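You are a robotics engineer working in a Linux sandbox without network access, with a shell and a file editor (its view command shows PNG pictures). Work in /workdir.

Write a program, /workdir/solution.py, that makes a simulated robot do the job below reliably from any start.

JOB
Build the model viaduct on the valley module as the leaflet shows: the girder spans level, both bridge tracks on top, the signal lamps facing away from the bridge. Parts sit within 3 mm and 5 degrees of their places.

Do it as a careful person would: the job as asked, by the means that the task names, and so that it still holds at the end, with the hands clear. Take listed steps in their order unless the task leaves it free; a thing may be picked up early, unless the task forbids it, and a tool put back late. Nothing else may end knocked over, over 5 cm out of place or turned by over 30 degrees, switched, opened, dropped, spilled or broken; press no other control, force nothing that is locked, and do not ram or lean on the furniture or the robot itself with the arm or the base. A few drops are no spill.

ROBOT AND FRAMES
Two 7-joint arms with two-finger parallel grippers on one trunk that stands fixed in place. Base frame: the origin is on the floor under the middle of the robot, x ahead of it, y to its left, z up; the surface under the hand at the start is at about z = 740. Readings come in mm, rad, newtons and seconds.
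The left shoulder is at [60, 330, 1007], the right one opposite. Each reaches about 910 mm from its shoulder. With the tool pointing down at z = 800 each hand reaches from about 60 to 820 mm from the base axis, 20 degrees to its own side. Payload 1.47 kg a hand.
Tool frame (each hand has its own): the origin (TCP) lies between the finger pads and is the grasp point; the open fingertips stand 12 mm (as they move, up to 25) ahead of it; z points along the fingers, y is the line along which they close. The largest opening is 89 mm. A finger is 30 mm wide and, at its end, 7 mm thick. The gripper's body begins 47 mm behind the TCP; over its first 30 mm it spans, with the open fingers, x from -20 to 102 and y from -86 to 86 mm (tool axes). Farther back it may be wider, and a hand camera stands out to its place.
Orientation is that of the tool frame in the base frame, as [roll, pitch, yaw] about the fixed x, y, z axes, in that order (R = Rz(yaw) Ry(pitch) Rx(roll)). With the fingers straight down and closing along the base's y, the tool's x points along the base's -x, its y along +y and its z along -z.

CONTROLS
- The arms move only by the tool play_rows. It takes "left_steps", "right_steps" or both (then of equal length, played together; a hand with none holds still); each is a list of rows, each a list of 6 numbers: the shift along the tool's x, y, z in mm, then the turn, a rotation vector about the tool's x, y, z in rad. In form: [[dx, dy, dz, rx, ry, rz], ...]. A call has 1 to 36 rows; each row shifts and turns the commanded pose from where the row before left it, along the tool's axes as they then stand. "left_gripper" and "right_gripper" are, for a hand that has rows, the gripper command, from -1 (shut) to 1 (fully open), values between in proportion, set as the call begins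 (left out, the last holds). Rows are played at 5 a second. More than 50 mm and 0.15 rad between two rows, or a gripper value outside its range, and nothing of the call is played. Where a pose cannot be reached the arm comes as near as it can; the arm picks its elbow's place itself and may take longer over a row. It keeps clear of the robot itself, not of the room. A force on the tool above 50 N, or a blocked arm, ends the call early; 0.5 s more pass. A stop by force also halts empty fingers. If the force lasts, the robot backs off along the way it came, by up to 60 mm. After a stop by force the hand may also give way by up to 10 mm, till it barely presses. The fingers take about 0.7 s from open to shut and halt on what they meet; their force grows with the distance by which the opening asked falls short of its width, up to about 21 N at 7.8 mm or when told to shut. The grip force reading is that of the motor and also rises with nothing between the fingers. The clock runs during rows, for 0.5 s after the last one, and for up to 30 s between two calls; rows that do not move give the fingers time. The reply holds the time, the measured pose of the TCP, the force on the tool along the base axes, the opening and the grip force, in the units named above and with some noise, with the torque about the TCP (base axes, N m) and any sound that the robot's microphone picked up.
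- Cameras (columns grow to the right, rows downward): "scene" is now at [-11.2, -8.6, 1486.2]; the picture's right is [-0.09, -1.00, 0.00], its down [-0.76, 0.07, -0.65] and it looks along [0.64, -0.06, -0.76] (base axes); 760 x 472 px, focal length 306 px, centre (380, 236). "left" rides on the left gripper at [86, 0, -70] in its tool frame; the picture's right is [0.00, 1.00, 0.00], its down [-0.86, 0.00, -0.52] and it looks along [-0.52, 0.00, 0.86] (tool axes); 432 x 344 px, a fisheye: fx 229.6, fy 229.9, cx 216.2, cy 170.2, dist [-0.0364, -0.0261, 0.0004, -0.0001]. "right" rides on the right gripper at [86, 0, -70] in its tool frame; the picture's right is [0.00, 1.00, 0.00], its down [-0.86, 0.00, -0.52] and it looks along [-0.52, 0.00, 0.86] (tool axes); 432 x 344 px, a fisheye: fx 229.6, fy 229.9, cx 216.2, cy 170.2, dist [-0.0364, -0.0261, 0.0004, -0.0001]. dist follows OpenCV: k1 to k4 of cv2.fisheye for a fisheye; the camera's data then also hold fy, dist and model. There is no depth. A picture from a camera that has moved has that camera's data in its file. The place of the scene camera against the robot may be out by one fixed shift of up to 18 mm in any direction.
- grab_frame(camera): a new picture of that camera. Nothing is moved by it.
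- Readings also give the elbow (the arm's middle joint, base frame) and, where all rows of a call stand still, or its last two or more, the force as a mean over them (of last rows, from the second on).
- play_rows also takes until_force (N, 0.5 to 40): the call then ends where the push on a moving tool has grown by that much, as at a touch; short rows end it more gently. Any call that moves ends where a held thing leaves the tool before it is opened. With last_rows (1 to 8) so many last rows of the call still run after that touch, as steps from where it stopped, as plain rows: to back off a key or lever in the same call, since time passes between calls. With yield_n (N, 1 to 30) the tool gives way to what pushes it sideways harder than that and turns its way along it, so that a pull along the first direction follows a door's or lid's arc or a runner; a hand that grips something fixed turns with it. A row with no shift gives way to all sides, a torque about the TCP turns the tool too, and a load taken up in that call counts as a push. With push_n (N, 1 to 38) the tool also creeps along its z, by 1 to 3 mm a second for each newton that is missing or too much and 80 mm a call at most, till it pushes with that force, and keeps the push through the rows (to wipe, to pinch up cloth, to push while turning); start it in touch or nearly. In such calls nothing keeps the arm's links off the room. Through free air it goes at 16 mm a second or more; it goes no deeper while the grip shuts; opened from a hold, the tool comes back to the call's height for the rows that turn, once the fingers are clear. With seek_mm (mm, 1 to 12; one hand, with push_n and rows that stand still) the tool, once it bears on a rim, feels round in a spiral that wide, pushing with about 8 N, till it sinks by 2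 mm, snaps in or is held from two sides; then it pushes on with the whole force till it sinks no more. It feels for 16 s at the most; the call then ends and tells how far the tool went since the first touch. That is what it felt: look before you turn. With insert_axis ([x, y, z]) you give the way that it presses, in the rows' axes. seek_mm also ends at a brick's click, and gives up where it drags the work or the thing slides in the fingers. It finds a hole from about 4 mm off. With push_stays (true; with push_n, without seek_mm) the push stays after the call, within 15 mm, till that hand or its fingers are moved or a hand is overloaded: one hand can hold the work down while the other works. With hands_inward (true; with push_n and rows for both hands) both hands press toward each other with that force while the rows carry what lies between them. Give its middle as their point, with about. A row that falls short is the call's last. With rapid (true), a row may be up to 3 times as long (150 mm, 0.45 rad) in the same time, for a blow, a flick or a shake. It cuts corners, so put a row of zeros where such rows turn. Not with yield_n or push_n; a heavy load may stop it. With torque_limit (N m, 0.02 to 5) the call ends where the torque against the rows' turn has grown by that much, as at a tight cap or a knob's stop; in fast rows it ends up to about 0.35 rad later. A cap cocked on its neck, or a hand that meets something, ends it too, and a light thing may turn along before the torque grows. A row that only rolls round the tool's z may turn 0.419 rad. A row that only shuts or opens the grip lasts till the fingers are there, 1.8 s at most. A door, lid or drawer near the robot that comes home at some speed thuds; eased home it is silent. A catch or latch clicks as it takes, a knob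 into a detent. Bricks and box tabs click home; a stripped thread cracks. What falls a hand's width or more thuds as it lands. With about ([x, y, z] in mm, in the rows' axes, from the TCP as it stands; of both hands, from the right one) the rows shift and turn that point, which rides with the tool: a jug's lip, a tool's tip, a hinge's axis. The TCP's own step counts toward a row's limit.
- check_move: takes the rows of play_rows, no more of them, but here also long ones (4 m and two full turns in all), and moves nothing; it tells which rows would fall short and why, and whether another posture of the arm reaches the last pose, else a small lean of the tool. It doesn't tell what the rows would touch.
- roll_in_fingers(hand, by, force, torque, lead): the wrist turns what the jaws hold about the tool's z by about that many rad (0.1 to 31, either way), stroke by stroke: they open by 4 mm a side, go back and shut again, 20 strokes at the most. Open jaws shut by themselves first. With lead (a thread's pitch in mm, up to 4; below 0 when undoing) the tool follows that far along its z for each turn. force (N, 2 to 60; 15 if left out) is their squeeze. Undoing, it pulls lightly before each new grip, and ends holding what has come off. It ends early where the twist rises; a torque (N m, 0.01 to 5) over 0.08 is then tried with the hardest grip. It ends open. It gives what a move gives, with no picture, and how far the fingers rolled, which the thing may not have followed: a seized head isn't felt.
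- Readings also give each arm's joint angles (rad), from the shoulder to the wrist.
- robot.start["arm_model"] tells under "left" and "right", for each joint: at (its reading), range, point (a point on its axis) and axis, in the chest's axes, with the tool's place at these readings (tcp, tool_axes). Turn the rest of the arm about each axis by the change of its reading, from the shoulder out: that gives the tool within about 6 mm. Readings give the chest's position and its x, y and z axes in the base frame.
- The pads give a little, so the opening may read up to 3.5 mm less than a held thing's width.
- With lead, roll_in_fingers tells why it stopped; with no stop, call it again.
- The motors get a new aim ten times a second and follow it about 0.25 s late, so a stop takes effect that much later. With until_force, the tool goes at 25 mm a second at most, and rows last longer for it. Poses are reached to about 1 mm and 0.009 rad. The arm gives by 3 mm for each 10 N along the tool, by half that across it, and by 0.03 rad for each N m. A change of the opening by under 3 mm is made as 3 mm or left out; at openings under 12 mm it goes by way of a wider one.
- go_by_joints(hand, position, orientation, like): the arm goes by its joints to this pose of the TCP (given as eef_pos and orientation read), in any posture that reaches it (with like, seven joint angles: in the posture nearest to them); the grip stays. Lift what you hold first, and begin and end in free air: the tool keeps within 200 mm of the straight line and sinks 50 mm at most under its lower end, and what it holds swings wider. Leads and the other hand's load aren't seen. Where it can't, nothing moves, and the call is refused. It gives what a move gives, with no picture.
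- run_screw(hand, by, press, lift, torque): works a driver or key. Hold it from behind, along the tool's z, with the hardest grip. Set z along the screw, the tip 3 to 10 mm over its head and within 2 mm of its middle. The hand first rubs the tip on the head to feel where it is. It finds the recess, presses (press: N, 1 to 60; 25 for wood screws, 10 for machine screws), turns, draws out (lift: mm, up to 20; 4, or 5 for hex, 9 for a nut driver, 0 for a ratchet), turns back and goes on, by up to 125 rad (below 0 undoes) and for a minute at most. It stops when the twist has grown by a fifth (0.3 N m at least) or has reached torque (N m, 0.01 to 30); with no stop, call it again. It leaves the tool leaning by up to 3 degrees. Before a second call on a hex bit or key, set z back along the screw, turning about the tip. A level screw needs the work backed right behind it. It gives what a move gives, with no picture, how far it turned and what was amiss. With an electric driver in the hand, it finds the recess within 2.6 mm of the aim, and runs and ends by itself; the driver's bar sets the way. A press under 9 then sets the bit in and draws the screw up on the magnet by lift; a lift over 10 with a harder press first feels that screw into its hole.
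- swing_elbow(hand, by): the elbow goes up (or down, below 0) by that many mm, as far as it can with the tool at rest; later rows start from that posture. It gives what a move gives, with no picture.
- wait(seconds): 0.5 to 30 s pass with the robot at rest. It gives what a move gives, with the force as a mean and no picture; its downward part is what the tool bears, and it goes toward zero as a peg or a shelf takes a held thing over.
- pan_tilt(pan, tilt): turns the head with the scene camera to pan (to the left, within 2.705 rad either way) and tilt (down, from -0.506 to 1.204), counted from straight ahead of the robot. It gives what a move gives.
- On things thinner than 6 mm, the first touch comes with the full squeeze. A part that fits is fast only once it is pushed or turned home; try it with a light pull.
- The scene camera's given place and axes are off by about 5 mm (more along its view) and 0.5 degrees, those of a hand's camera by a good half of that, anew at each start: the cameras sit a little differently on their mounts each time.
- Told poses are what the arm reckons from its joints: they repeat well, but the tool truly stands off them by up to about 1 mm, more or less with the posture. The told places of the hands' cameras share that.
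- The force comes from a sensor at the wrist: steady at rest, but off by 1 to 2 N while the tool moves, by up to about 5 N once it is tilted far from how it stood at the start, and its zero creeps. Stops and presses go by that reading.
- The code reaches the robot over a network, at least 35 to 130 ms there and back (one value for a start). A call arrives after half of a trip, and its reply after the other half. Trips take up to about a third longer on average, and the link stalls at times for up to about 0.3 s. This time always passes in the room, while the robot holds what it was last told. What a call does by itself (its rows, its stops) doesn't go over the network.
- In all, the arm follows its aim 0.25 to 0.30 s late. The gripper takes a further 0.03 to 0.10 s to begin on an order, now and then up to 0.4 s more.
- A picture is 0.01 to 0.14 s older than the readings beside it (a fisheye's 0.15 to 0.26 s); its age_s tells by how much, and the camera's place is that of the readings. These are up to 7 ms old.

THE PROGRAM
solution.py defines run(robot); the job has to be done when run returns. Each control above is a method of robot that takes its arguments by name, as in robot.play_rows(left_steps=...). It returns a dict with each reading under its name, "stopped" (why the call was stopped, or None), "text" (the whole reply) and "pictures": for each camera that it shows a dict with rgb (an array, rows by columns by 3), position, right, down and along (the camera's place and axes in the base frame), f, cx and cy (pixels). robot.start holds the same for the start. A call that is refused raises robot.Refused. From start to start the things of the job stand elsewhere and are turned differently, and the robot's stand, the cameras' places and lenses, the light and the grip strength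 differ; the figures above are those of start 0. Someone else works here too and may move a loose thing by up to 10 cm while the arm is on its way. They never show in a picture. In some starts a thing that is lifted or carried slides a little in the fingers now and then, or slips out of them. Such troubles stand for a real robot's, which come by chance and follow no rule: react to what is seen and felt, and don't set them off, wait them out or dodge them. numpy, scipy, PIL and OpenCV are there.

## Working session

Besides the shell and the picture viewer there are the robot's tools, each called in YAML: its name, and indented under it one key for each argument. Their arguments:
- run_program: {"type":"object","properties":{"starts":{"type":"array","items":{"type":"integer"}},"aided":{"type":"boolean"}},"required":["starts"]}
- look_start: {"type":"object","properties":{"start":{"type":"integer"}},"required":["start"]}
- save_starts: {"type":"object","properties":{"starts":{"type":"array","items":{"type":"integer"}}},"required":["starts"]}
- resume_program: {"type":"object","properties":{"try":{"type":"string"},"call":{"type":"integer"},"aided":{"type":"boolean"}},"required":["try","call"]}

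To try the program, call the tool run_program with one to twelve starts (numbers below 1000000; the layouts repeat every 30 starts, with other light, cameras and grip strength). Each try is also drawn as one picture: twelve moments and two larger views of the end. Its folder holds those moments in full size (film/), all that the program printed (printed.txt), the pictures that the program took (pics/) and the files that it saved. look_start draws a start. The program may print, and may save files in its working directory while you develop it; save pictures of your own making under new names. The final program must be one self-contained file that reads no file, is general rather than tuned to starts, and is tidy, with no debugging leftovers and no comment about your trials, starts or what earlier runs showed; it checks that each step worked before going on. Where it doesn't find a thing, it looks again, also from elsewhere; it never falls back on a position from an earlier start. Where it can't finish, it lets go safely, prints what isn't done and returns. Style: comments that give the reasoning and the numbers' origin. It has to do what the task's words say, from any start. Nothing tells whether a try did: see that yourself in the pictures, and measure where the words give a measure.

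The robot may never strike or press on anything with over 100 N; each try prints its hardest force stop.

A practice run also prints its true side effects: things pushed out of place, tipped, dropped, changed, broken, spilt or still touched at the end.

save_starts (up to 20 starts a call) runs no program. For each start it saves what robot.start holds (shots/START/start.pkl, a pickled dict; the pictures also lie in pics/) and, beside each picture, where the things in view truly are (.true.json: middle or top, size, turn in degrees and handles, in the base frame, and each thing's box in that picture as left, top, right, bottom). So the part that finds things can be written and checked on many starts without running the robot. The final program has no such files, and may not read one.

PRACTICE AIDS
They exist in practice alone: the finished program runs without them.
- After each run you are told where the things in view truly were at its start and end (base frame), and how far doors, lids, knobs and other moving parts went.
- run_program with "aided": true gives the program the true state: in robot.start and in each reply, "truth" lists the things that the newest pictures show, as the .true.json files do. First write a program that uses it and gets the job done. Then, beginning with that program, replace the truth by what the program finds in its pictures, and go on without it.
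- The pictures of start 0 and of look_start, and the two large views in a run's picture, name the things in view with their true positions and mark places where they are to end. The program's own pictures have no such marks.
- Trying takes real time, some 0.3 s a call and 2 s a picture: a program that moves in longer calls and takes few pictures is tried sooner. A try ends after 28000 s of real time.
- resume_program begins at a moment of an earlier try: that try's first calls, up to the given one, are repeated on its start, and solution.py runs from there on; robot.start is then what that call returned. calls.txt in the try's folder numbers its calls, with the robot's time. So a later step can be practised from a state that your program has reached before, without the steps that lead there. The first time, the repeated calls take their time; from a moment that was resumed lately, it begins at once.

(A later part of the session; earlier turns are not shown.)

```bash
cd /workdir && cat src/f_find.py
```

```text
# ---------------------------------------------------------------- finding things

def on_table(x, y, degrees):
    return pose((x, y, TABLE)) @ turn_z(degrees)


def stands(where):
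    """Whether a pose is upright on the table, as nearly as it can be measured."""
    return where[2, 2] > 0.998 and abs(where[2, 3] - TABLE) < 2


def flat(x):
    """A twist from a shift and a turn on the table."""
    return np.array([x[0], x[1], 0, 0, 0, x[2]])


def find_module(view, around, reach, step):
    """The module's pose near a guess, and its edges' support. It is the one large green thing on the bench."""
    # Walls and bench are near grey, so the picture's median colour stands for that of the light.
    rgb = cv2.GaussianBlur(view.rgb / np.median(view.rgb.reshape(-1, 3), 0), (0, 0), 1.0)
    green = np.clip((rgb[..., 1] - rgb[..., [0, 2]].max(2)) / (rgb[..., 1] + 0.1) / 0.1, 0, 1).astype(np.float32)
    # It is green but for the river, its shore and the banks' inner walls; the table round it is not.
    points, normals, _, blocks = MODULE.skin(18.0)
    bare = (normals[:, 0] == 0) & ((np.abs(points[:, 1] + 43) < 30) | (normals[:, 1] * points[:, 1] < -190))
    apron = Solid([block((-85, 20), 265, (-1, 0))]).skin(18.0)[0]
    ground = blocks < len(GROUND) - 3
    points, sign = np.r_[points[ground], apron], np.r_[np.where(bare[ground], -1, 1), -np.ones(len(apron))]
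    seen = view.sees(apply(around, points), [(MODULE, around)]) & (points[:, 2] >= 0)
    seen &= (points[:, 2] > 0) | (MODULE.distance(points) > 3)
    shifts = np.array([(x, y, 0) for x, y in itertools.product(np.arange(-reach, reach + 1, step), repeat=2)])
    guesses = []
    for turned in (around @ turn_z(degrees) for degrees in np.arange(-7, 8) * step / 4):
        scores = sample(green, view.project(apply(turned, points[seen]) + shifts[:, None])) @ sign[seen]
        guesses.append((scores.max(), shifted(turned, shifts[scores.argmax()])))
    fits = []
    for _, where in sorted(guesses, key=lambda guess: -guess[0])[:3]:
        for reaches in ((6, 4, 3), (3, 2, 1.5)):
            sighting = Sighting(view, MODULE, where, lambda x: inv(view.place) @ nudged(where, flat(x)))
            x, support = fit([sighting], (10, 10, 0.05), reaches)
            where = nudged(where, flat(x))
        fits.append((where, support))
    return max(fits, key=lambda found: found[1])


def calibrate(views, module, others=()):
    """Fits the module's pose and how each hand's camera truly sits to views of the module from all sides."""
    hands = list(dict.fromkeys(view.hand for view in views))
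    # A camera may sit some mm off across its view, more along it, and about 0.3 degrees askew.
    doubt, x = [2, 2, 0.01] + [2, 2, 4, 0.005, 0.005, 0.005] * len(hands), None

    def camera(view, x):
        return nudged(view.told, x[3 + 6 * hands.index(view.hand):])

    for reaches in ((8, 6, 4), (3, 2, 1.5, 1.5)):
        sightings = [Sighting(view, MODULE, module if x is None else nudged(module, flat(x)),
                              lambda x, view=view: inv(camera(view, x)) @ nudged(module, flat(x)), others) for view in views]
        x, support = fit(sightings, doubt, reaches, x)
        for view in views:
            view.place = camera(view, x)
    for hand, correction in zip(hands, x[3:].reshape(-1, 6)):
        hand.correction = correction
    return nudged(module, flat(x)), support


@functools.lru_cache(None)
def shown(shape, up):
    """A hundred pieces of the edges that views from above show best, when a shape has this side up."""
    eyes = Rotation.align_vectors([up], [Z])[0].apply([(150 * np.cos(a), 150 * np.sin(a), 220) for a in np.arange(8) * np.pi / 4])
    share = np.mean([shape.facing(eye) for eye in eyes], 0) * np.linalg.norm(shape.pieces, axis=1)
    picks = np.searchsorted(np.cumsum(share), spread(100, 1) * share.sum())
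    return shape.points[picks], unit(shape.pieces[picks])


def edge_field(view, known):
    """A picture's edges as vectors of twice their angle and up to 1 long, with those of the known solids wiped out."""
    field = -((view.slopes[0] + 1j * view.slopes[1]) ** 2).sum(2)
    field /= np.abs(field) + (5 * view.grain) ** 2
    field = np.dstack([field.real, field.imag]).astype(np.float32)
    for solid, where in known:
        edges = Sighting(view, solid, where, lambda _: inv(view.place) @ where, [other for other in known if other[1] is not where])
        ends = [edges.pixels(None, edges.points + edges.pieces * side) for side in (-0.5, 0.5)]
        cv2.polylines(field, np.rint(np.stack(ends, 1)).astype(np.int32), False, 0, 5)
        # Courses of stone and sleepers have many more edges than their shapes list.
        if solid not in (MODULE, SPAN.shape):
            for corners in view.project(apply(where, solid.blocks)):
                cv2.fillConvexPoly(field, cv2.convexHull(np.rint(corners).astype(np.int32)), 0)
    return field


def peaks(scores, apart, count):
    """The highest cells of a map, more than so many cells apart."""
    found = np.argwhere((scores > 0) & (scores >= cv2.dilate(scores, np.ones((2 * apart + 1,) * 2))))
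    return found[np.argsort(-scores[tuple(found.T)])[:count]]


class Evidence:
    """What edges a set of views shows in the space over the table, gathered in a grid in the module's frame.

    A true edge shows at the same cell from all sides and adds up; what only lines up from one side
    cancels. Each cell holds half of a symmetric matrix E: d.E.d tells how well an edge along d fits.
    """

    CELL, CORNER, CELLS = np.array([2.0, 2.0, 4.0]), np.array([-304, -560, 0]), (304, 592, 48)
    I, J = np.triu_indices(3)
    TWICE = np.where(I == J, 1, 2)

    def __init__(self, views, module, known=(), focus=None):
        """Leaves out the edges of the known solids, and with a focus all that lies over 160 mm from it."""
        self.module = module
        self.sums = np.zeros((6, self.CELLS[2], *self.CELLS[:2]), np.float32)
        # The mapping is smooth, so it is worked out for the middles of tiles of 8 by 8 cells, and one tile beyond.
        tiles = np.stack(np.meshgrid(*[np.arange(-4.5, n + 8, 8) for n in self.CELLS[:2]], 0, indexing='ij'), -1)[:, :, 0]
        fields, walls = [edge_field(view, known) for view in views], Solid([*MODULE.blocks[:len(GROUND) - 3], BENCH[1]])
        for layer in range(self.CELLS[2]):
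            # One or two views alone prove little, so two that show nothing are counted in.
            points, weights = self.CORNER + (tiles + layer * Z) * self.CELL, np.full(np.array(self.CELLS[:2]) // 8, 2.0)
            for view, field in zip(views, fields):
                at, *moved = [view.project(apply(module, points + step)) for step in (0, X, Y, Z)]
                ways = ((np.array(moved) - at) @ (1, 1j))[:, 1:-1, 1:-1]
                # A view counts in full where it resolves 1.25 mm and not at all beyond 2.5 mm.
                scale = (np.abs(ways) ** 2).sum(0) / 2 + 1e-6
                weight = np.clip(np.sqrt(scale) * 2.5 - 1, 0, 1) * view.covers(at[1:-1, 1:-1], 12)
                if focus is not None:
                    weight *= np.linalg.norm((apply(module, points[1:-1, 1:-1]) - focus)[..., :2], axis=-1) < 160
                if not weight.any():
                    continue
                weight[weight > 0] *= ~walls.hides(apply(inv(module), view.place[:3, 3]), points[1:-1, 1:-1][weight > 0], -8)
                edges = cv2.split(cv2.remap(field, cv2.resize(at.astype(np.float32), None, fx=8, fy=8)[8:-8, 8:-8], None, cv2.INTER_LINEAR))
                for sums, factor in zip(self.sums[:, layer], (ways[self.I] * ways[self.J] * weight / scale).astype(np.complex64)):
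                    for edge, share in zip(edges, (factor.real, factor.imag)):
                        cv2.accumulateProduct(edge, share.repeat(8, 0).repeat(8, 1), sums)
                weights = weights + weight
            self.sums[:, layer] /= weights.repeat(8, 0).repeat(8, 1)

    def factors(self, ways):
        """What a cell's six numbers count for edges along these ways. From above, an upright edge shows 0.4 more faintly."""
        return (ways[..., self.I] * ways[..., self.J] * self.TWICE / (1 - 0.4 * ways[..., 2:] ** 2)).astype(np.float32)

    def scores(self, kind, attitude, low, size):
        """How well the edges bear out a part turned so, with its middle in each cell of a box that begins at a point."""
        points, ways = shown(kind.rough, tuple(np.rint(4 * attitude[2, :3]) / 4))
        cells = np.rint((apply(attitude, points - kind.middle) + low - self.CORNER) / self.CELL).astype(int)
        rows, columns, layers = size
        score = np.zeros((layers, rows, columns), np.float32)
        for (i, j, k), factors in zip(cells.clip(0, np.subtract(self.CELLS, size)), self.factors(ways @ attitude[:3, :3].T)):
            for channel in np.flatnonzero(np.abs(factors) > 0.05):
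                score += factors[channel] * self.sums[channel, k:k + layers, i:i + rows, j:j + columns]
        return score.transpose(1, 2, 0)

    def resting(self, kind, rest, count):
        """The poses in which the edges best bear out a part that rests so on the table."""
        corners, whole = apply(rest, kind.corners - kind.middle), 360 / (len(kind.turns) if abs(rest[2, 2]) > 0.9 else 1)
        low, size = np.r_[TABLE_TOP[:, 0], -corners[:, 2].min()], (*np.diff(TABLE_TOP)[:, 0] // 2, 1)
        # From one turn to the next no corner moves by more than 3 mm.
        turns = np.linspace(0, whole, int(np.radians(whole) * np.linalg.norm(corners[:, :2], axis=1).max() / 3) + 1, endpoint=False)
        scores = np.concatenate([self.scores(kind, turn_z(degrees) @ rest, low, size) for degrees in turns], 2)
        return [self.module @ pose(low + (i, j, 0) * self.CELL) @ turn_z(turns[scores[i, j].argmax()]) @ rest @ pose(-kind.middle)
                for i, j in peaks(scores.max(2), 4, count)]

    def heaps(self, relief, count):
        """The places with the most edges within 40 mm over the known surfaces: each with its middle and its strongest cells."""
        x, y, z = [corner + cell * np.arange(n) for corner, cell, n in zip(self.CORNER, self.CELL, self.CELLS)]
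        ground = relief.heights(np.stack(np.meshgrid(x, y, indexing='ij'), -1))
        over = z[:, None, None] - ground
        inside = [(a > low + 6) & (a < high - 10) for a, (low, high) in zip((x, y), TABLE_TOP)]
        strength = np.einsum('c,czxy,czxy->zxy', self.TWICE.astype(np.float32), self.sums, self.sums) ** 2
        strength *= (over > 2) & (over < 40) & np.outer(*inside)
        found = []
        for i, j in peaks(cv2.blur(strength.sum(0), (15, 15)), 9, count):
            near = np.s_[..., i - 20:i + 21, j - 20:j + 21]
            strongest = np.argsort(-strength[near], axis=None)[:400]
            found.append((np.array([x[i], y[j], np.median(z[strongest // 41 ** 2])]), self.sums[near].reshape(6, -1)[:, strongest]))
        return found

    def frames(self, cells, count):
        """The sets of three square axes along which some cells' edges run best; all parts' edges run so."""
        frames, found = Rotation.random(5000, random_state=1).as_matrix(), []
        scores = ((self.factors(frames.transpose(0, 2, 1)) @ cells).max(1).clip(0) ** 4).sum(1)
        for _ in range(count):
            found.append(pose_along((0, 0, 0), frames[scores.argmax()].T))
            scores[np.abs(frames.transpose(0, 2, 1) @ found[-1][:3, :3]).max(1).min(1) > np.cos(np.radians(16))] = -1
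        return found

    def best_near(self, kind, attitude, middle, reach):
        """The best score of a part turned so with its middle within reach of a point, and its pose in the module's frame."""
        half = np.ceil(reach / self.CELL).astype(int)
        low = np.maximum(middle - half * self.CELL, (*TABLE_TOP[:, 0], 4))
        scores = self.scores(kind, attitude, low, 2 * half + 1)
        return scores.max(), pose(low + np.unravel_index(scores.argmax(), scores.shape) * self.CELL) @ attitude

    def lying(self, kind, heap, count):
        """The poses of any attitude at a heap of edges that these bear out best."""
        middle, cells = heap
        turns = [pose(turn=turn) for turn in Rotation.create_group('O').as_rotvec()]
        turns = [turn for turn in turns if len(kind.turns) == 1 or turn[:3, 0].sum() > 0]
        reach = np.array([0.6 * (kind.high - kind.middle).max() + 12] * 2 + [20])
        attitudes = [frame @ turn for frame in self.frames(cells, 3) for turn in turns]
        tries = [self.best_near(kind, attitude, middle, reach) for attitude in attitudes if kind.overturns or attitude[2, 2] > -0.75]
        found = []
        for best in sorted(tries, key=lambda found: -found[0])[:count]:
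            for angle in (0.14, 0.14, 0.07, 0.07, 0.035):
                attitude = shifted(best[1], -best[1][:3, 3])
                best = max([best] + [self.best_near(kind, attitude @ pose(turn=turn), best[1][:3, 3], 4) for turn in np.r_[np.eye(3), -np.eye(3)] * angle],
                           key=lambda found: found[0])
            found.append((best[0], self.module @ best[1] @ pose(-kind.middle)))
        return found


# How far a part may be from a guess, along and about its own axes. Upright on the table it can't
# sink or tilt, but the told poses err a little.
STANDING, ANYHOW = np.array([3, 3, 0.3, 0.002, 0.002, 0.1]), np.array([3, 3, 3, 0.08, 0.08, 0.08])
SURE = 0.62     # support: a right pose seen from close by has 0.7 to 0.9, a wrong one under 0.6


def refine(kind, guess, views, others, doubt, reaches=(4, 3, 2, 1.5)):
    """Lays a part on its edges in the views. Gives its pose and their support."""
    frame, local, x = guess @ pose(kind.middle), pose(-kind.middle), np.zeros(6)
    for some in (reaches[:-2], reaches[-2:]):
        sightings = [Sighting(view, kind.shape, nudged(frame, x) @ local,
                              lambda x, back=inv(view.place) @ frame: nudged(back, x) @ local, others) for view in views]
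        x, support = fit(sightings, doubt, some, x)
    return nudged(frame, x) @ local, support


def measure(kind, guess, views, others, doubt):
    """Like refine, but rails, sleepers and courses of stone also fit one row off: so it hops on by 4 mm while that fits better."""
    half, best = kind.high - kind.middle, refine(kind, guess, views, others, doubt)
    sizes = np.r_[4, 4, 4, 4 / np.sqrt(half @ half - half ** 2)]
    hops = [pose(kind.middle) @ nudged(np.eye(4), hop * sign) @ pose(-kind.middle) for hop in np.diag(sizes)[doubt > sizes / 5] for sign in (1, -1)]
    for _ in range(3):
        better = max((refine(kind, best[0] @ hop, views, others, doubt) for hop in hops), key=lambda found: found[1])
        if better[1] < best[1] + 0.015:
            break
        best = better
    return best


def overlap(kind, where, solids):
    """How deep a part would lie in the solids."""
    return max(-solid.distance(apply(inv(place) @ where, kind.skin[0][::9])).min() for solid, place in solids)


def height_of(cloud, where):
    return apply(where, cloud)[:, 2].min() - TABLE


def nearest_views(views, point, others):
    return sorted((view for view in views if view.sees(point[None], others)[0]),
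                  key=lambda view: np.linalg.norm(view.place[:3, 3] - point))[:5]


Find = collections.namedtuple('Find', 'support kind where')


def clash(a, b):
    """Whether two finds take up the same room."""
    middles = [apply(find.where, find.kind.middle) for find in (a, b)]
    return np.linalg.norm(middles[0] - middles[1]) < 11 or max(overlap(p.kind, p.where, [(q.kind.hull, q.where)]) for p, q in ((a, b), (b, a))) > 3.5


def best_of(finds, wanted):
    """One kind fits some edges of another, but the true kind has the better support and takes the place."""
    found, left = [], collections.Counter(wanted)
    for find in sorted(finds, key=lambda find: -find.support):
        if left[find.kind] and find.support > 0.47 and not any(clash(find, other) for other in found):
            found.append(find)
            left[find.kind] -= 1
    return found


def tested(kind, guess, views, others, doubt):
    """The finds that come of a guess and of its lookalikes, if some views show it and it doesn't lie inside something."""
    near, finds = nearest_views(views, apply(guess, kind.middle), others), []
    if len(near) < 2 or overlap(kind, guess, others) > 8:
        return []
    for turned in (guess @ turn for turn in kind.lookalikes if kind.overturns or (guess @ turn)[2, 2] > -0.75):
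        where, support = refine(kind, turned, near, others, doubt)
        if 0.4 < support < 0.75:
            where, support = measure(kind, where, near, others, doubt)
        if overlap(kind, where, others) < 4 and height_of(kind.corners, where) > -4:
            # Upside down, a span shows only edges that it also has when upright; so it has to fit much better that way.
            finds.append(Find(support - 0.12 * (where[2, 2] < -0.75), kind, where))
    return finds


def shaken(kind, guess, views, others):
    """The three poses that fit best out of 300 strewn within about 12 mm of a guess."""
    frame, local, half = guess @ pose(kind.middle), pose(-kind.middle), kind.high - kind.middle
    sightings = [Sighting(view, kind.shape, guess, lambda x, back=inv(view.place) @ frame: nudged(back, x) @ local, others)
                 for view in nearest_views(views, frame[:3, 3], others)[:3]]
    doubt = np.r_[6, 6, 4, np.minimum(0.2, 6 / np.sqrt(half @ half - half ** 2))]
    starts = np.random.default_rng(len(views)).normal(size=(300, 6)) * doubt
    tries = sorted((fit(sightings, doubt, (3, 2), start) for start in starts), key=lambda found: -found[1])
    return [nudged(frame, x) @ local for x, _ in tries[:3]]


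def search(views, module, wanted, others, seats, lost_at):
    """Finds as many parts of each kind as are wanted. Gives the finds, and places that may hold more.

    Most parts stand on the table. If some are not plainly there, it tries the other ways to lie on
    the table, the empty seats, and any attitude at places with edges that nothing known explains:
    first round the point where a part was lost, as the other kits' edges crowd out faint ones.
    Last it tries all round those seats and round what fits only so-so.
    """
    def unsettled():
        sure = [find for find in best_of(finds, wanted) if find.support > SURE]
        return wanted - collections.Counter(find.kind for find in sure), others + [(find.kind.shape, find.where) for find in sure]

    evidence, finds, places = Evidence(views, module), [], []
    for kind, count in wanted.items():
        for guess in evidence.resting(kind, UPRIGHT[0], count + 7):
            finds += tested(kind, guess, views, others, STANDING)
    for focus, count in [(lost_at, 7)] * (lost_at is not None) + [(None, 18)]:
        missing, known = unsettled()
        if not missing:
            break
        evidence, relief = Evidence(views, module, known, focus), Relief(module, [*known, (Solid(TALL_THINGS), module)])
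        heaps = evidence.heaps(relief, count)
        places += [apply(module, middle) for middle, _ in heaps]
        for kind in missing:
            guesses = sorted((guess for heap in heaps for guess in evidence.lying(kind, heap, 3)), key=lambda guess: -guess[0])
            # A part lies on something; the edges of other things also line up in mid-air.
            guesses = [guess for _, guess in guesses if relief.room(kind.cloud, guess, floor=6)[0] < 6][:10 * missing[kind]]
            guesses += [guess for rest in sum(kind.rests, []) for guess in evidence.resting(kind, rest, 6)]
            for guess in guesses + [seat for other, seat in seats if other is kind]:
                finds += tested(kind, guess, views, known, ANYHOW)
    missing, known = unsettled()
    weak = [(find.kind, find.where) for find in best_of([find for find in finds if find.support <= SURE], missing + missing)]
    for kind, around in weak + [(kind, shifted(seat, (0, 0, 5))) for kind, seat in seats if missing[kind]]:
        for guess in shaken(kind, around, views, known):
            finds += tested(kind, guess, views, known, ANYHOW)
    return best_of(finds, wanted), places


def looks_of(kind, where, view):
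    """Points over what a view shows of a part, and the pattern there."""
    points, normals = kind.skin
    points = points[(unit(apply(inv(where), view.place[:3, 3]) - points) * normals).sum(1) > 0.2]
    points = points[view.sees(apply(where, points), [(kind.shape, where)])]
    return points, sample(view.detail, view.project(apply(where, points)))


def likeness(looks, where, view):
    """How well a part at a pose shows the pattern that it showed before: a correlation, 1 at best."""
    points, before = looks
    now = sample(view.detail, view.project(apply(where, points))) if len(points) else before
    return before @ now / (np.linalg.norm(before) * np.linalg.norm(now) + 1)


def find_in_hand(kind, hold, looks, view, others):
    """A held part's pose in the tool's frame, its support, and whether it has plainly slid from `hold`.

    The pads fix it across the grip, but it may sink some mm and shift or swing along them. Each
    fit is weighed by its support, worth about 60 independent edges, against how far it strays.
    Parallel edges also fit one row off, but then the part doesn't look as it did a moment ago.
    """
    across = view.tool[:3, 1]
    along = unit(np.cross(across, -Z))
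    pads = pose_along(apply(view.tool, (0, 0, 10)), [along, across, np.cross(along, across)])
    local, tries = inv(pads) @ view.tool @ hold, []
    sighting = Sighting(view, kind.shape, view.tool @ hold, None, others)
    twist = 0.03 if kind is SIGNAL else 0.01        # the pads can't square up the thin edges of a signal's head
    # Each way it may have slid: how far it sank, the doubts along, down and in the swing, and how unlikely that is.
    slides = [(0, 1.2, 0.5, 0.012, 0), (2.5, 2.2, 1.8, 0.05, 2.5), (8, 3, 2.2, 0.07, 5), (14, 4, 2.2, 0.15, 8), (20, 4, 2.2, 0.2, 9)]
    for sunk, *doubts, unlikely in slides if looks else slides[:1]:
        frame, doubt = pads @ pose((0, 0, sunk)), np.array([doubts[0], 0.7, doubts[1], 0.01, doubts[2], twist])
        sighting.relative = lambda x, back=inv(view.place) @ frame: nudged(back, x) @ local
        starts = itertools.product((-1, 0, 1), [0], (-0.5, 1), [0], (-1.7, -0.85, 0, 0.85, 1.7), [0]) if sunk else [0]
        for start in starts:
            x, support = fit([sighting], doubt, (3, 2, 1.5, 1.5), doubt * start)
            where = nudged(frame, x) @ local
            score = 60 * support - unlikely - ((x / doubt) ** 2).sum() / 2 + (20 * likeness(looks, where, view) if looks else 0)
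            tries.append((score, inv(view.tool) @ where, support, sunk > 0))
        best = max(tries, key=lambda found: found[0])[1:]
        if sunk > 5 and best[1] > SURE:
            break
    return best


def site_shift(view, seat, solids):
    """Where the things round a seat appear against where they are reckoned to be.

    The arm's small errors move the camera with them, so what is seen in one picture with the held
    part is a better guide than the reckoning. They come to about 0.7 mm.
    """
    frame, sightings = pose(seat[:3, 3]), []
    for shape, where in solids:
        near = np.linalg.norm(apply(where, shape.points) - seat[:3, 3], axis=1) < 110
        sightings.append(Sighting(view, shape, where, lambda x, where=where: inv(view.place) @ nudged(frame, x) @ inv(frame) @ where,
                                  [other for other in solids if other[1] is not where], near))
    return nudged(frame, fit(sightings, (0.7, 0.7, 0.5, 1e-4, 1e-4, 0.002), (3, 2, 1.5))[0]) @ inv(frame)
```

```bash
cd /workdir && cat src/a_geom.py src/b_shapes.py
```

```text
import collections
import functools
import itertools

import cv2
import numpy as np
from scipy.spatial.transform import Rotation


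# ---------------------------------------------------------------- rigid poses (4 x 4, mm)

def pose(shift=(0, 0, 0), turn=(0, 0, 0)):
    """A pose from a shift and a rotation vector."""
    T = np.eye(4)
    T[:3, :3] = cv2.Rodrigues(np.array(turn, float))[0]
    T[:3, 3] = shift
    return T


def pose_along(origin, axes):
    """A pose from its origin and its three axes, which may be rounded."""
    return pose(origin, Rotation.from_matrix(np.transpose(axes)).as_rotvec())


def turn_x(degrees):
    return pose(turn=(np.radians(degrees), 0, 0))


def turn_y(degrees):
    return pose(turn=(0, np.radians(degrees), 0))


def turn_z(degrees):
    return pose(turn=(0, 0, np.radians(degrees)))


def inv(T):
    out = np.eye(4)
    out[:3, :3] = T[:3, :3].T
    out[:3, 3] = -T[:3, :3].T @ T[:3, 3]
    return out


def apply(T, points):
    return np.asarray(points) @ T[:3, :3].T + T[:3, 3]


def shifted(T, shift):
    """T moved along the base's axes."""
    return pose(shift) @ T


def nudged(T, twist):
    """T moved by a shift and a rotation vector along its own axes."""
    return T @ pose(twist[:3], twist[3:6])


def turn_of(T):
    return Rotation.from_matrix(T[:3, :3]).as_rotvec()


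def gap(A, B):
    """How far two poses are apart, in mm and degrees."""
    D = inv(A) @ B
    return np.linalg.norm(D[:3, 3]), np.degrees(np.linalg.norm(turn_of(D)))


def unit(v):
    return v / np.linalg.norm(v, axis=-1, keepdims=True)


# ---------------------------------------------------------------- shapes made of convex blocks

FACES = ((0, 1, 3, 2), (4, 5, 7, 6), (0, 1, 5, 4), (2, 3, 7, 6), (0, 2, 6, 4), (1, 3, 7, 5))


def block(x, y, z, top_x=None, top_y=None):
    """The eight corners of a box, or of a tapered one if its top has other limits."""
    x, y = [(-a, a) if np.isscalar(a) else a for a in (x, y)]
    top_x, top_y = [low if a is None else (-a, a) if np.isscalar(a) else a for a, low in ((top_x, x), (top_y, y))]
    return np.array([((x, top_x)[k][i], (y, top_y)[k][j], z[k]) for i, j, k in itertools.product((0, 1), repeat=3)], float)


def ring(x, y, z):
    """The four sides of a level rectangle."""
    c = block(x, y, (z, z))[[0, 2, 6, 4]]
    return list(zip(c, np.roll(c, 1, axis=0)))


def spread(length, spacing):
    """Evenly spread fractions of a length, clear of its ends."""
    n = max(1, round(length / spacing))
    return (np.arange(n) + 0.5) / n


class Solid:
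    """A union of convex blocks, for telling what it hides and how near things come to it."""

    def __init__(self, blocks):
        self.blocks = np.array(blocks, float)
        faces = self.blocks[:, FACES]
        normals = unit(np.cross(faces[:, :, 2] - faces[:, :, 0], faces[:, :, 3] - faces[:, :, 1]))
        outward = faces.mean(2) - self.blocks.mean(1)[:, None]
        self.normals = normals * np.sign((normals * outward).sum(-1))[..., None]
        self.offsets = (self.normals * faces.mean(2)).sum(-1)

    def heights(self, points):
        """How far points lie outside each face of each block: faces by blocks by points."""
        flat = self.normals.transpose(1, 0, 2).reshape(-1, 3) @ np.transpose(points) - self.offsets.T.reshape(-1, 1)
        return flat.reshape(6, len(self.blocks), -1)

    def distance(self, points):
        """Distance from the surface, below 0 inside; off a corner it errs on the near side."""
        return self.heights(points).max(0).min(0)

    def hides(self, eye, points, grow):
        """Whether the lines from the eye to the points pass through the solid grown by so many mm."""
        start, end = self.heights([eye]) - grow, self.heights(points) - grow
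        with np.errstate(divide='ignore', invalid='ignore'):
            cross = start / (start - end)
        enter = np.where(start > 0, np.where(end < 0, cross, 2), 0).max(0)
        leave = np.where((start <= 0) & (end > 0), cross, 1).min(0)
        return (enter < leave).any(0)

    def skin(self, spacing):
        """Points on the open surface, with their normals, the areas they stand for and their blocks."""
        rows = []
        for b, corners in enumerate(self.blocks):
            for face, normal in zip(corners[FACES, :], self.normals[b]):
                a, c = np.linalg.norm(face[1] - face[0]), np.linalg.norm(face[3] - face[0])
                s, t = [g.reshape(-1, 1) for g in np.meshgrid(spread(a, spacing), spread(c, spacing))]
                points = (face[0] * (1 - s) + face[1] * s) * (1 - t) + (face[3] * (1 - s) + face[2] * s) * t
                rows.append(np.c_[points, np.tile([*normal, a * c / len(s), b], (len(s), 1))])
        rows = np.concatenate(rows)
        rows = rows[self.distance(rows[:, :3] + 0.3 * rows[:, 3:6]) > 0.1]
        return rows[:, :3], rows[:, 3:6], rows[:, 6], rows[:, 7].astype(int)

    def cloud(self, spacing):
        """Points on the faces, edges and corners, for testing clearance."""
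        points = [self.skin(spacing)[0], self.blocks.reshape(-1, 3)]
        for corners in self.blocks:
            for i, j, _, _ in EDGES:
                points.append(corners[i] + np.outer(spread(np.linalg.norm(corners[j] - corners[i]), spacing),
                                                    corners[j] - corners[i]))
        points = np.concatenate(points)
        return points[self.distance(points) > -0.2]


# Each edge of a block: its two corners and the two faces that meet there.
EDGES = [(*sorted(set(FACES[a]) & set(FACES[b])), a, b)
         for a, b in itertools.combinations(range(6), 2) if set(FACES[a]) & set(FACES[b])]


class Shape(Solid):
    """A solid with short pieces of the edges that a camera can make out on it.

    Of the blocks listed in `sharp` every open edge counts, of those in `outlined` only what is an
    outline from the eye (dark or thin things show no inner edges); `lines` are further edges.
    """

    def __init__(self, blocks, sharp=(), outlined=(), lines=(), spacing=4.0):
        super().__init__(blocks)
        rows = []

        def add(a, b, first, second, outline):
            length = np.linalg.norm(b - a)
            for s in spread(length, spacing):
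                rows.append([*(a + s * (b - a)), *((b - a) / length * min(length, spacing)), *first, *second, outline])

        for b in (*sharp, *outlined):
            for i, j, first, second in EDGES:
                add(self.blocks[b, i], self.blocks[b, j], self.normals[b, first], self.normals[b, second], b in outlined)
        if rows:
            # An edge against which another block lies, on either of its faces, is not open.
            r = np.array(rows)
            across = 0.3 * (r[:, 6:9] - r[:, 9:12])
            rows = list(r[(self.distance(r[:, :3] + across) > 0) & (self.distance(r[:, :3] - across) > 0)])
        for a, b in lines:
            add(np.array(a, float), np.array(b, float), (0, 0, 0), (0, 0, 0), False)
        rows = np.array(rows)
        self.points, self.pieces = rows[:, :3], rows[:, 3:6]
        self.sides, self.outline_only = rows[:, 6:12].reshape(-1, 2, 3), rows[:, 12] > 0

    def facing(self, eye):
        """Which pieces of edge the shape itself lets an eye see."""
        toward = (self.sides * (eye - self.points)[:, None]).sum(-1)
        seen = (toward.max(1) >= 0) & (~self.outline_only | (toward.min(1) < 0))
        return seen & ~self.hides(eye, self.points, -0.25)


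# ---------------------------------------------------------------- the kit, the bench and the gripper
# All sizes were measured in hand camera pictures. A part's frame lies in the middle of its
# underside with z up; its x runs along the bridge once it is built in.

TABLE = 740.0


def mirrored(blocks):
    """The blocks and their images across y = 0."""
    return [*blocks, *(b[[2, 3, 0, 1, 6, 7, 4, 5]] * (1, -1, 1) for b in blocks)]


def pin(x, z):
    return block((x - 1.8, x + 1.8), 1.8, (z, z + 5.5))


def pier_shape(height):
    """A foot, a tapered shaft and a cap with two pins, one for each span."""
    cap = height - 6
    return Shape([block(10, 19, (0, 10)), block(10, 19, (10, cap - 4), 8, 16), block(12, 19, (cap - 4, cap)),
                  pin(-6.4, cap), pin(6.4, cap)], sharp=(0, 1, 2), outlined=(3, 4))


def abutment_shape():
    """A foot and a body with one pin; its back wall, at +x, has light and dark courses and carries a stub of track."""
    courses = [((x, -19, z), (x, 19, z)) for x in (0.7, 12) for z in (41.2, 47, 52.3)]
    return Shape([block(10, 19, (0, 10)), block(12, 19, (10, 36)), block((0.7, 12), 19, (36, 55.7)), pin(-6.3, 36),
                  *mirrored([block((0.7, 12), (8.1, 9.4), (58.4, 61))]), block((1.5, 11), 15.4, (55.7, 58.4))],
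                 sharp=(0, 1, 2), outlined=(3, 4, 5), lines=courses, spacing=3.0)


def span_shape():
    """A trough between two girders, with a hole at each end of its floor."""
    around = np.linspace(0, 2 * np.pi, 7)
    rims = [np.c_[x + 2.6 * np.cos(around), 2.6 * np.sin(around), np.full(7, 3.0)] for x in (-37.4, 37.4)]
    return Shape([block(43.3, 10.9, (0, 3)), *mirrored([block(43.3, (10.9, 14), (0, 20))])], sharp=(0, 1, 2),
                 lines=[pair for rim in rims for pair in zip(rim, rim[1:])], spacing=3.0)


def track_shape():
    """A keel that drops between the girders, 27 sleepers and two rails."""
    sleepers = [block((x - 1.5, x + 1.5), 15.4, (4.7, 7.3)) for x in 6.52 * np.arange(-13, 14)]
    blocks = [block(87.9, 9.9, (0, 4.7)), *sleepers, *mirrored([block(87.9, (8.1, 9.4), (7.3, 9.8))])]
    return Shape(blocks, outlined=range(len(blocks)), spacing=5.0)


def signal_shape():
    """A base, a mast and a flat head whose two lamps face +x."""
    lamps = [block((4, 6.4), 3, (z - 3, z + 3)) for z in (58, 70)]
    return Shape([block(8, 6, (0, 17)), block(1.3, 1.3, (17, 81)), block((2.3, 4), 6.9, (50, 78)), *lamps],
                 sharp=(0,), outlined=(1, 2, 3, 4), spacing=3.0)


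# The module's frame: x away from the robot, y along the bridge to the left, z up from the table.
GROUND = ((228, 128), (191, 128), (191, 72), (160.5, 72), (103.5, 46), (73, 46), (15.5, 14), (-14, 14),
          (-20, 8.5), (-52, 8.5), (-73, 30), (-103.5, 30), (-160.5, 72), (-191, 72), (-191, 128), (-228, 128))
STONE_SOCKETS = ((0, 176, 72), (0, 88, 46), (0, 0, 14), (0, -88, 30), (0, -176, 72))
SIGNAL_SOCKETS = ((-33, 209, 128), (33, -209, 128))


def module_shape():
    blocks, lines = [], ring(50, 228, 0)
    for (y0, z0), (y1, z1) in zip(GROUND, GROUND[1:]):
        lines += [((x, y0, z0), (x, y1, z1)) for x in (-50, 50)]
        if y0 != y1:
            blocks.append(block(50, (y1, y0), (0, z0)))
            blocks[-1][[1, 5], 2] = z1
    lines += [((-50, y, 128), (50, y, 128)) for y in (-228, -191, 191, 228)]
    lines += [((x, y, 0), (x, y, 128)) for x in (-50, 50) for y in (-228, 228)]
    # Each socket is a rim: its outer and inner half sizes, its height and that of its inner edge.
    for sockets, outer, inner, top, lip in ((STONE_SOCKETS, (23.6, 14.6), (19.5, 10.4), 9, 7.8),
                                            (SIGNAL_SOCKETS, (9.5, 11.5), (6.4, 8.4), 8, 7.3)):
        walls = [*mirrored([block(outer[0], (inner[1], outer[1]), (0, lip))]),
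                 block((inner[0], outer[0]), outer[1], (0, lip)), block((-outer[0], -inner[0]), outer[1], (0, lip))]
        for at in sockets:
            blocks += [wall + at for wall in walls]
            lines += [(a + at, b + at) for a, b in ring(*outer, 0) + ring(*outer, top) + ring(*inner, lip)]
    return Shape(blocks, lines=lines)


MODULE = module_shape()

# What stands round the module on the bench, in the module's frame: the wall, the leaflet on its
# leaning stand, and the other kits to the left and the right with their own leaflets.
TALL_THINGS = [block((203, 400), 900, (0, 900)), block((62, 210), 213, (0, 293), top_x=(156, 210)),
               block((-215, 210), (600, 900), (0, 100)), block((80, 210), (525, 900), (0, 320)),
               block((-105, 210), (-900, -440), (0, 100)), block((55, 210), (-900, -445), (0, 320))]
# Over these areas small things of those kits lie about, with bare table between them.
BENCH = [*TALL_THINGS, block((-145, -80), (396, 900), (0, 30)), block((-215, 45), (425, 900), (0, 30)),
         block((-215, 210), (-900, -440), (0, 25))]
TABLE_TOP = np.array([(-215, 203), (-464, 536)])

X, Y, Z = np.eye(3)

# A pair of faces to grip a part by: the closing line, the width there, the point where the pads
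# should bear, how far the fingertips go below that, and how much less good it is than the best pair.
# The hand may come in askew, swivelled about the plumb line or tipped about the part's x by so many
# degrees; the pads then turn the part as they shut.
Faces = collections.namedtuple('Faces', 'across width bearing depth cost swivel tip', defaults=(0, 0, 0))


def askew(faces):
    """Close by a wall the hand fits only when it is turned a little."""
    return [faces._replace(cost=faces.cost + abs(degrees) / 5, swivel=degrees) for degrees in (0, -12, 12, -24, 24)]


UPRIGHT = [np.eye(4)]
ON_END, ON_SIDE, OVERTURNED = [turn_y(90), turn_y(-90)], [turn_x(90), turn_x(-90)], [turn_x(180)]


class Kind:
    """A kind of part.

    `spares` are further faces, for getting it out of an awkward place. `pauses` are the heights over
    its seat at which it is lined up anew: about 5 mm above where it enters between its neighbours and
    above where it enters the seat itself. `turns` are the turns about z that leave it the same.
    `rests` are the ways it can lie on the table, by the number of moves that it takes to right it.
    `rough` is its shape as seen from afar.
    """

    def __init__(self, name, shape, faces, spares, pauses, turns=(0, 180), rests=(UPRIGHT, ON_END + ON_SIDE), rough=None):
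        self.name, self.shape, self.faces, self.pauses, self.turns, self.rests = name, shape, faces, pauses, turns, rests
        self.spares = [turned for pair in faces + spares if not pair.swivel and not pair.tip for turned in askew(pair)]
        self.rough = rough or shape
        self.corners = shape.blocks.reshape(-1, 3)
        self.low, self.high = self.corners.min(0), self.corners.max(0)
        self.middle = (self.low + self.high) / 2
        self.overturns = any(rest[2, 2] < -0.9 for rest in sum(rests, []))
        # From afar it looks much the same after half a turn about any of its axes; a slim one also after a quarter.
        slim = (self.high - self.low)[:2].max() < 20
        self.lookalikes = [pose(self.middle) @ turn_z(round_z) @ turn_x(round_x) @ pose(-self.middle)
                           for round_z in range(0, 360 // len(turns), 90 if slim else 180) for round_x in (0, 180)]
        self.hull = Solid([block(*zip(self.low, self.high))])
        self.cloud, self.skin = self.hull.cloud(5.0), shape.skin(1.2)[:2]


def pier_kind(name, height):
    # Only the cap has parallel sides; with the tips 17 mm under its middle, it lies well within the pads.
    cap = (0, 0, height - 8)
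    shaft = [Faces(way, np.interp(z - 12, (10, height - 10), widths), (0, 0, z), 8, 1.5)
             for z in (12, height / 2) for way, widths in ((X, (20, 16)), (Y, (38, 32)))]
    return Kind(name, pier_shape(height), [Faces(Y, 38, cap, 17), Faces(X, 24, cap, 17, 0.3), *askew(Faces(X, 24, cap, 10, 1.5))], shaft, (15,))


SHORT, MEDIUM, TALL = pier_kind('short pier', 68), pier_kind('medium pier', 84), pier_kind('tall pier', 100)
# The bank stands 3 mm behind an abutment, so the 30 mm wide pads sit toward its front. A high grip
# on its back wall gets it out from between other things.
ABUTMENT = Kind('abutment', abutment_shape(),
                [Faces(Y, 38, (-4, 0, 30), 14), Faces(Y, 38, (-8, 0, 30), 14, 0.3), Faces(X, 24, (0, 0, 26), 12, 0.6),
                 *askew(Faces(Y, 38, (6, 0, 46), 10, 1.5)), Faces(X, 11.3, (6.4, 0, 50), 7, 1.5)],
                [Faces(Y, 38, (0, 0, 10), 8, 1.5), Faces(Z, 61, (5, 0, 30.5), 8, 2)], (15,), (0,),
                rough=Shape(abutment_shape().blocks[:3], sharp=(0, 1, 2), spacing=3.0))
# Close by the module there is room only to pinch a span's outer girder, leaning away from the module.
# On its side it is gripped from floor to girders and stood on end, and from there it is laid down upright.
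SPAN = Kind('girder span', span_shape(),
            [*[Faces(Y, 28, (x, 0, 12), 9.5, abs(x) / 30) for x in (0, -10, 10, -25, 25)],
             *[Faces(Z, 20, (x, 0, 10), 11, abs(x) / 30) for x in (0, -20, 20)],
             *[Faces(Y, 3.1, (x, 12.45 * side, 13), 8 - tip / 8, 1.2 + tip / 20 + abs(x) / 30, tip=-tip * side)
               for x in (0, -20, 20) for side in (1, -1) for tip in (0, 10, 20)]],
            [Faces(way, width, (x, 0, 11), 8, 1.5) for x in (-38, 38) for way, width in ((Y, 28), (Z, 20))], (30, 12), rests=(UPRIGHT, ON_END, ON_SIDE + OVERTURNED))
TRACK = Kind('bridge track', track_shape(), [Faces(Y, 30.8, (x, 0, 6), 4.5, abs(x) / 15) for x in (0, -26, 26, -52, 52, -72, 72)],
             [Faces(Z, 9.8, (x, 0, 4.9), 8, 1.5) for x in (0, -40, 40)], (16,), rests=(UPRIGHT, ON_SIDE),
             rough=Shape([block(87.9, 12.7, (3, 7))], outlined=(0,), lines=[((x, -12, 6), (x, 12, 6)) for x in (-87, 87)] * 3))
SIGNAL = Kind('signal', signal_shape(),
              [Faces(Y, 14, (3, 0, 64), 16), Faces(X, 7.7, (2.5, 0, 66), 11, 1.5), *[Faces(way, 2.6, (0, 0, 35), 6, 2) for way in (X, Y)]],
              [Faces(X, 16, (0, 0, 9), 5, 1.5), Faces(Y, 12, (0, 0, 9), 5, 1.5)], (14,), (0,))

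# The leaflet's steps in their order: what goes where in the module's frame, and how it is turned.
STEPS = [(ABUTMENT, STONE_SOCKETS[0], 90), (ABUTMENT, STONE_SOCKETS[4], -90),
         (SHORT, STONE_SOCKETS[1], 90), (TALL, STONE_SOCKETS[2], 90), (MEDIUM, STONE_SOCKETS[3], 90),
         *[(SPAN, (0, y, 108), 90) for y in (132, 44, -44, -132)],
         (TRACK, (0, 88.2, 123.3), 90), (TRACK, (0, -88.2, 123.3), 90),
         (SIGNAL, SIGNAL_SOCKETS[0], 90), (SIGNAL, SIGNAL_SOCKETS[1], -90)]

# The tool pointing straight down with its camera on the robot's side, and that camera on the tool.
DOWN = turn_y(180)
MOUNT = pose((86, 0, -70)) @ turn_y(-31.1) @ turn_z(90)


def fingertip(opening):
    """How far the fingertips stand ahead of the TCP: they swing on links 55 mm long."""
    return np.sqrt(55 ** 2 - (opening / 2 - 9) ** 2) - 30


@functools.lru_cache(None)
def gripper(opening):
    """The hand as a solid in the tool's frame."""
    y, tip = opening / 2, fingertip(opening)
    knuckle, knuckle_z = np.interp(opening, (0, 30, 60, 89), (54, 66, 77, 86)), np.interp(opening, (30, 89), (-47, -68))
    finger = [block(15, (y, y + 7), (tip - 42, tip)),
              block(9, (y, y + 12.5), (tip - 36, tip - 13)),
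              block(12, (y + 2, y + 35), (tip - 60, tip - 33), top_y=(y + 2, y + 20)),
              block(16, (5, knuckle), (knuckle_z - 1, tip - 58), top_y=(y, y + 36)),
              block(16, (5, knuckle), (-95, knuckle_z))]
    return Solid([*mirrored(finger),
                  block(38, 45, (-155, -47), 21, 53),                           # the palm
                  block((-55, -20), 19, (-120, -80)),                           # its plug
                  block(52, 52, (-290, -155))])                                 # the wrist


CAMERA_BOX = Solid([block((73, 113), 14, (-103, -64)), block((30, 100), 14, (-128, -95))])


@functools.lru_cache(None)
def gripper_cloud(opening, up_to=-np.inf):
    """Points over the hand from its tips up to a tool's z: close on the fingers, sparse farther up."""
    hand = gripper(opening)
    near, far = hand.cloud(3.0), hand.cloud(9.0)
    points = np.concatenate([near[near[:, 2] > -25], far[far[:, 2] <= -25], CAMERA_BOX.cloud(7.0)])
    return points[points[:, 2] > up_to]
```

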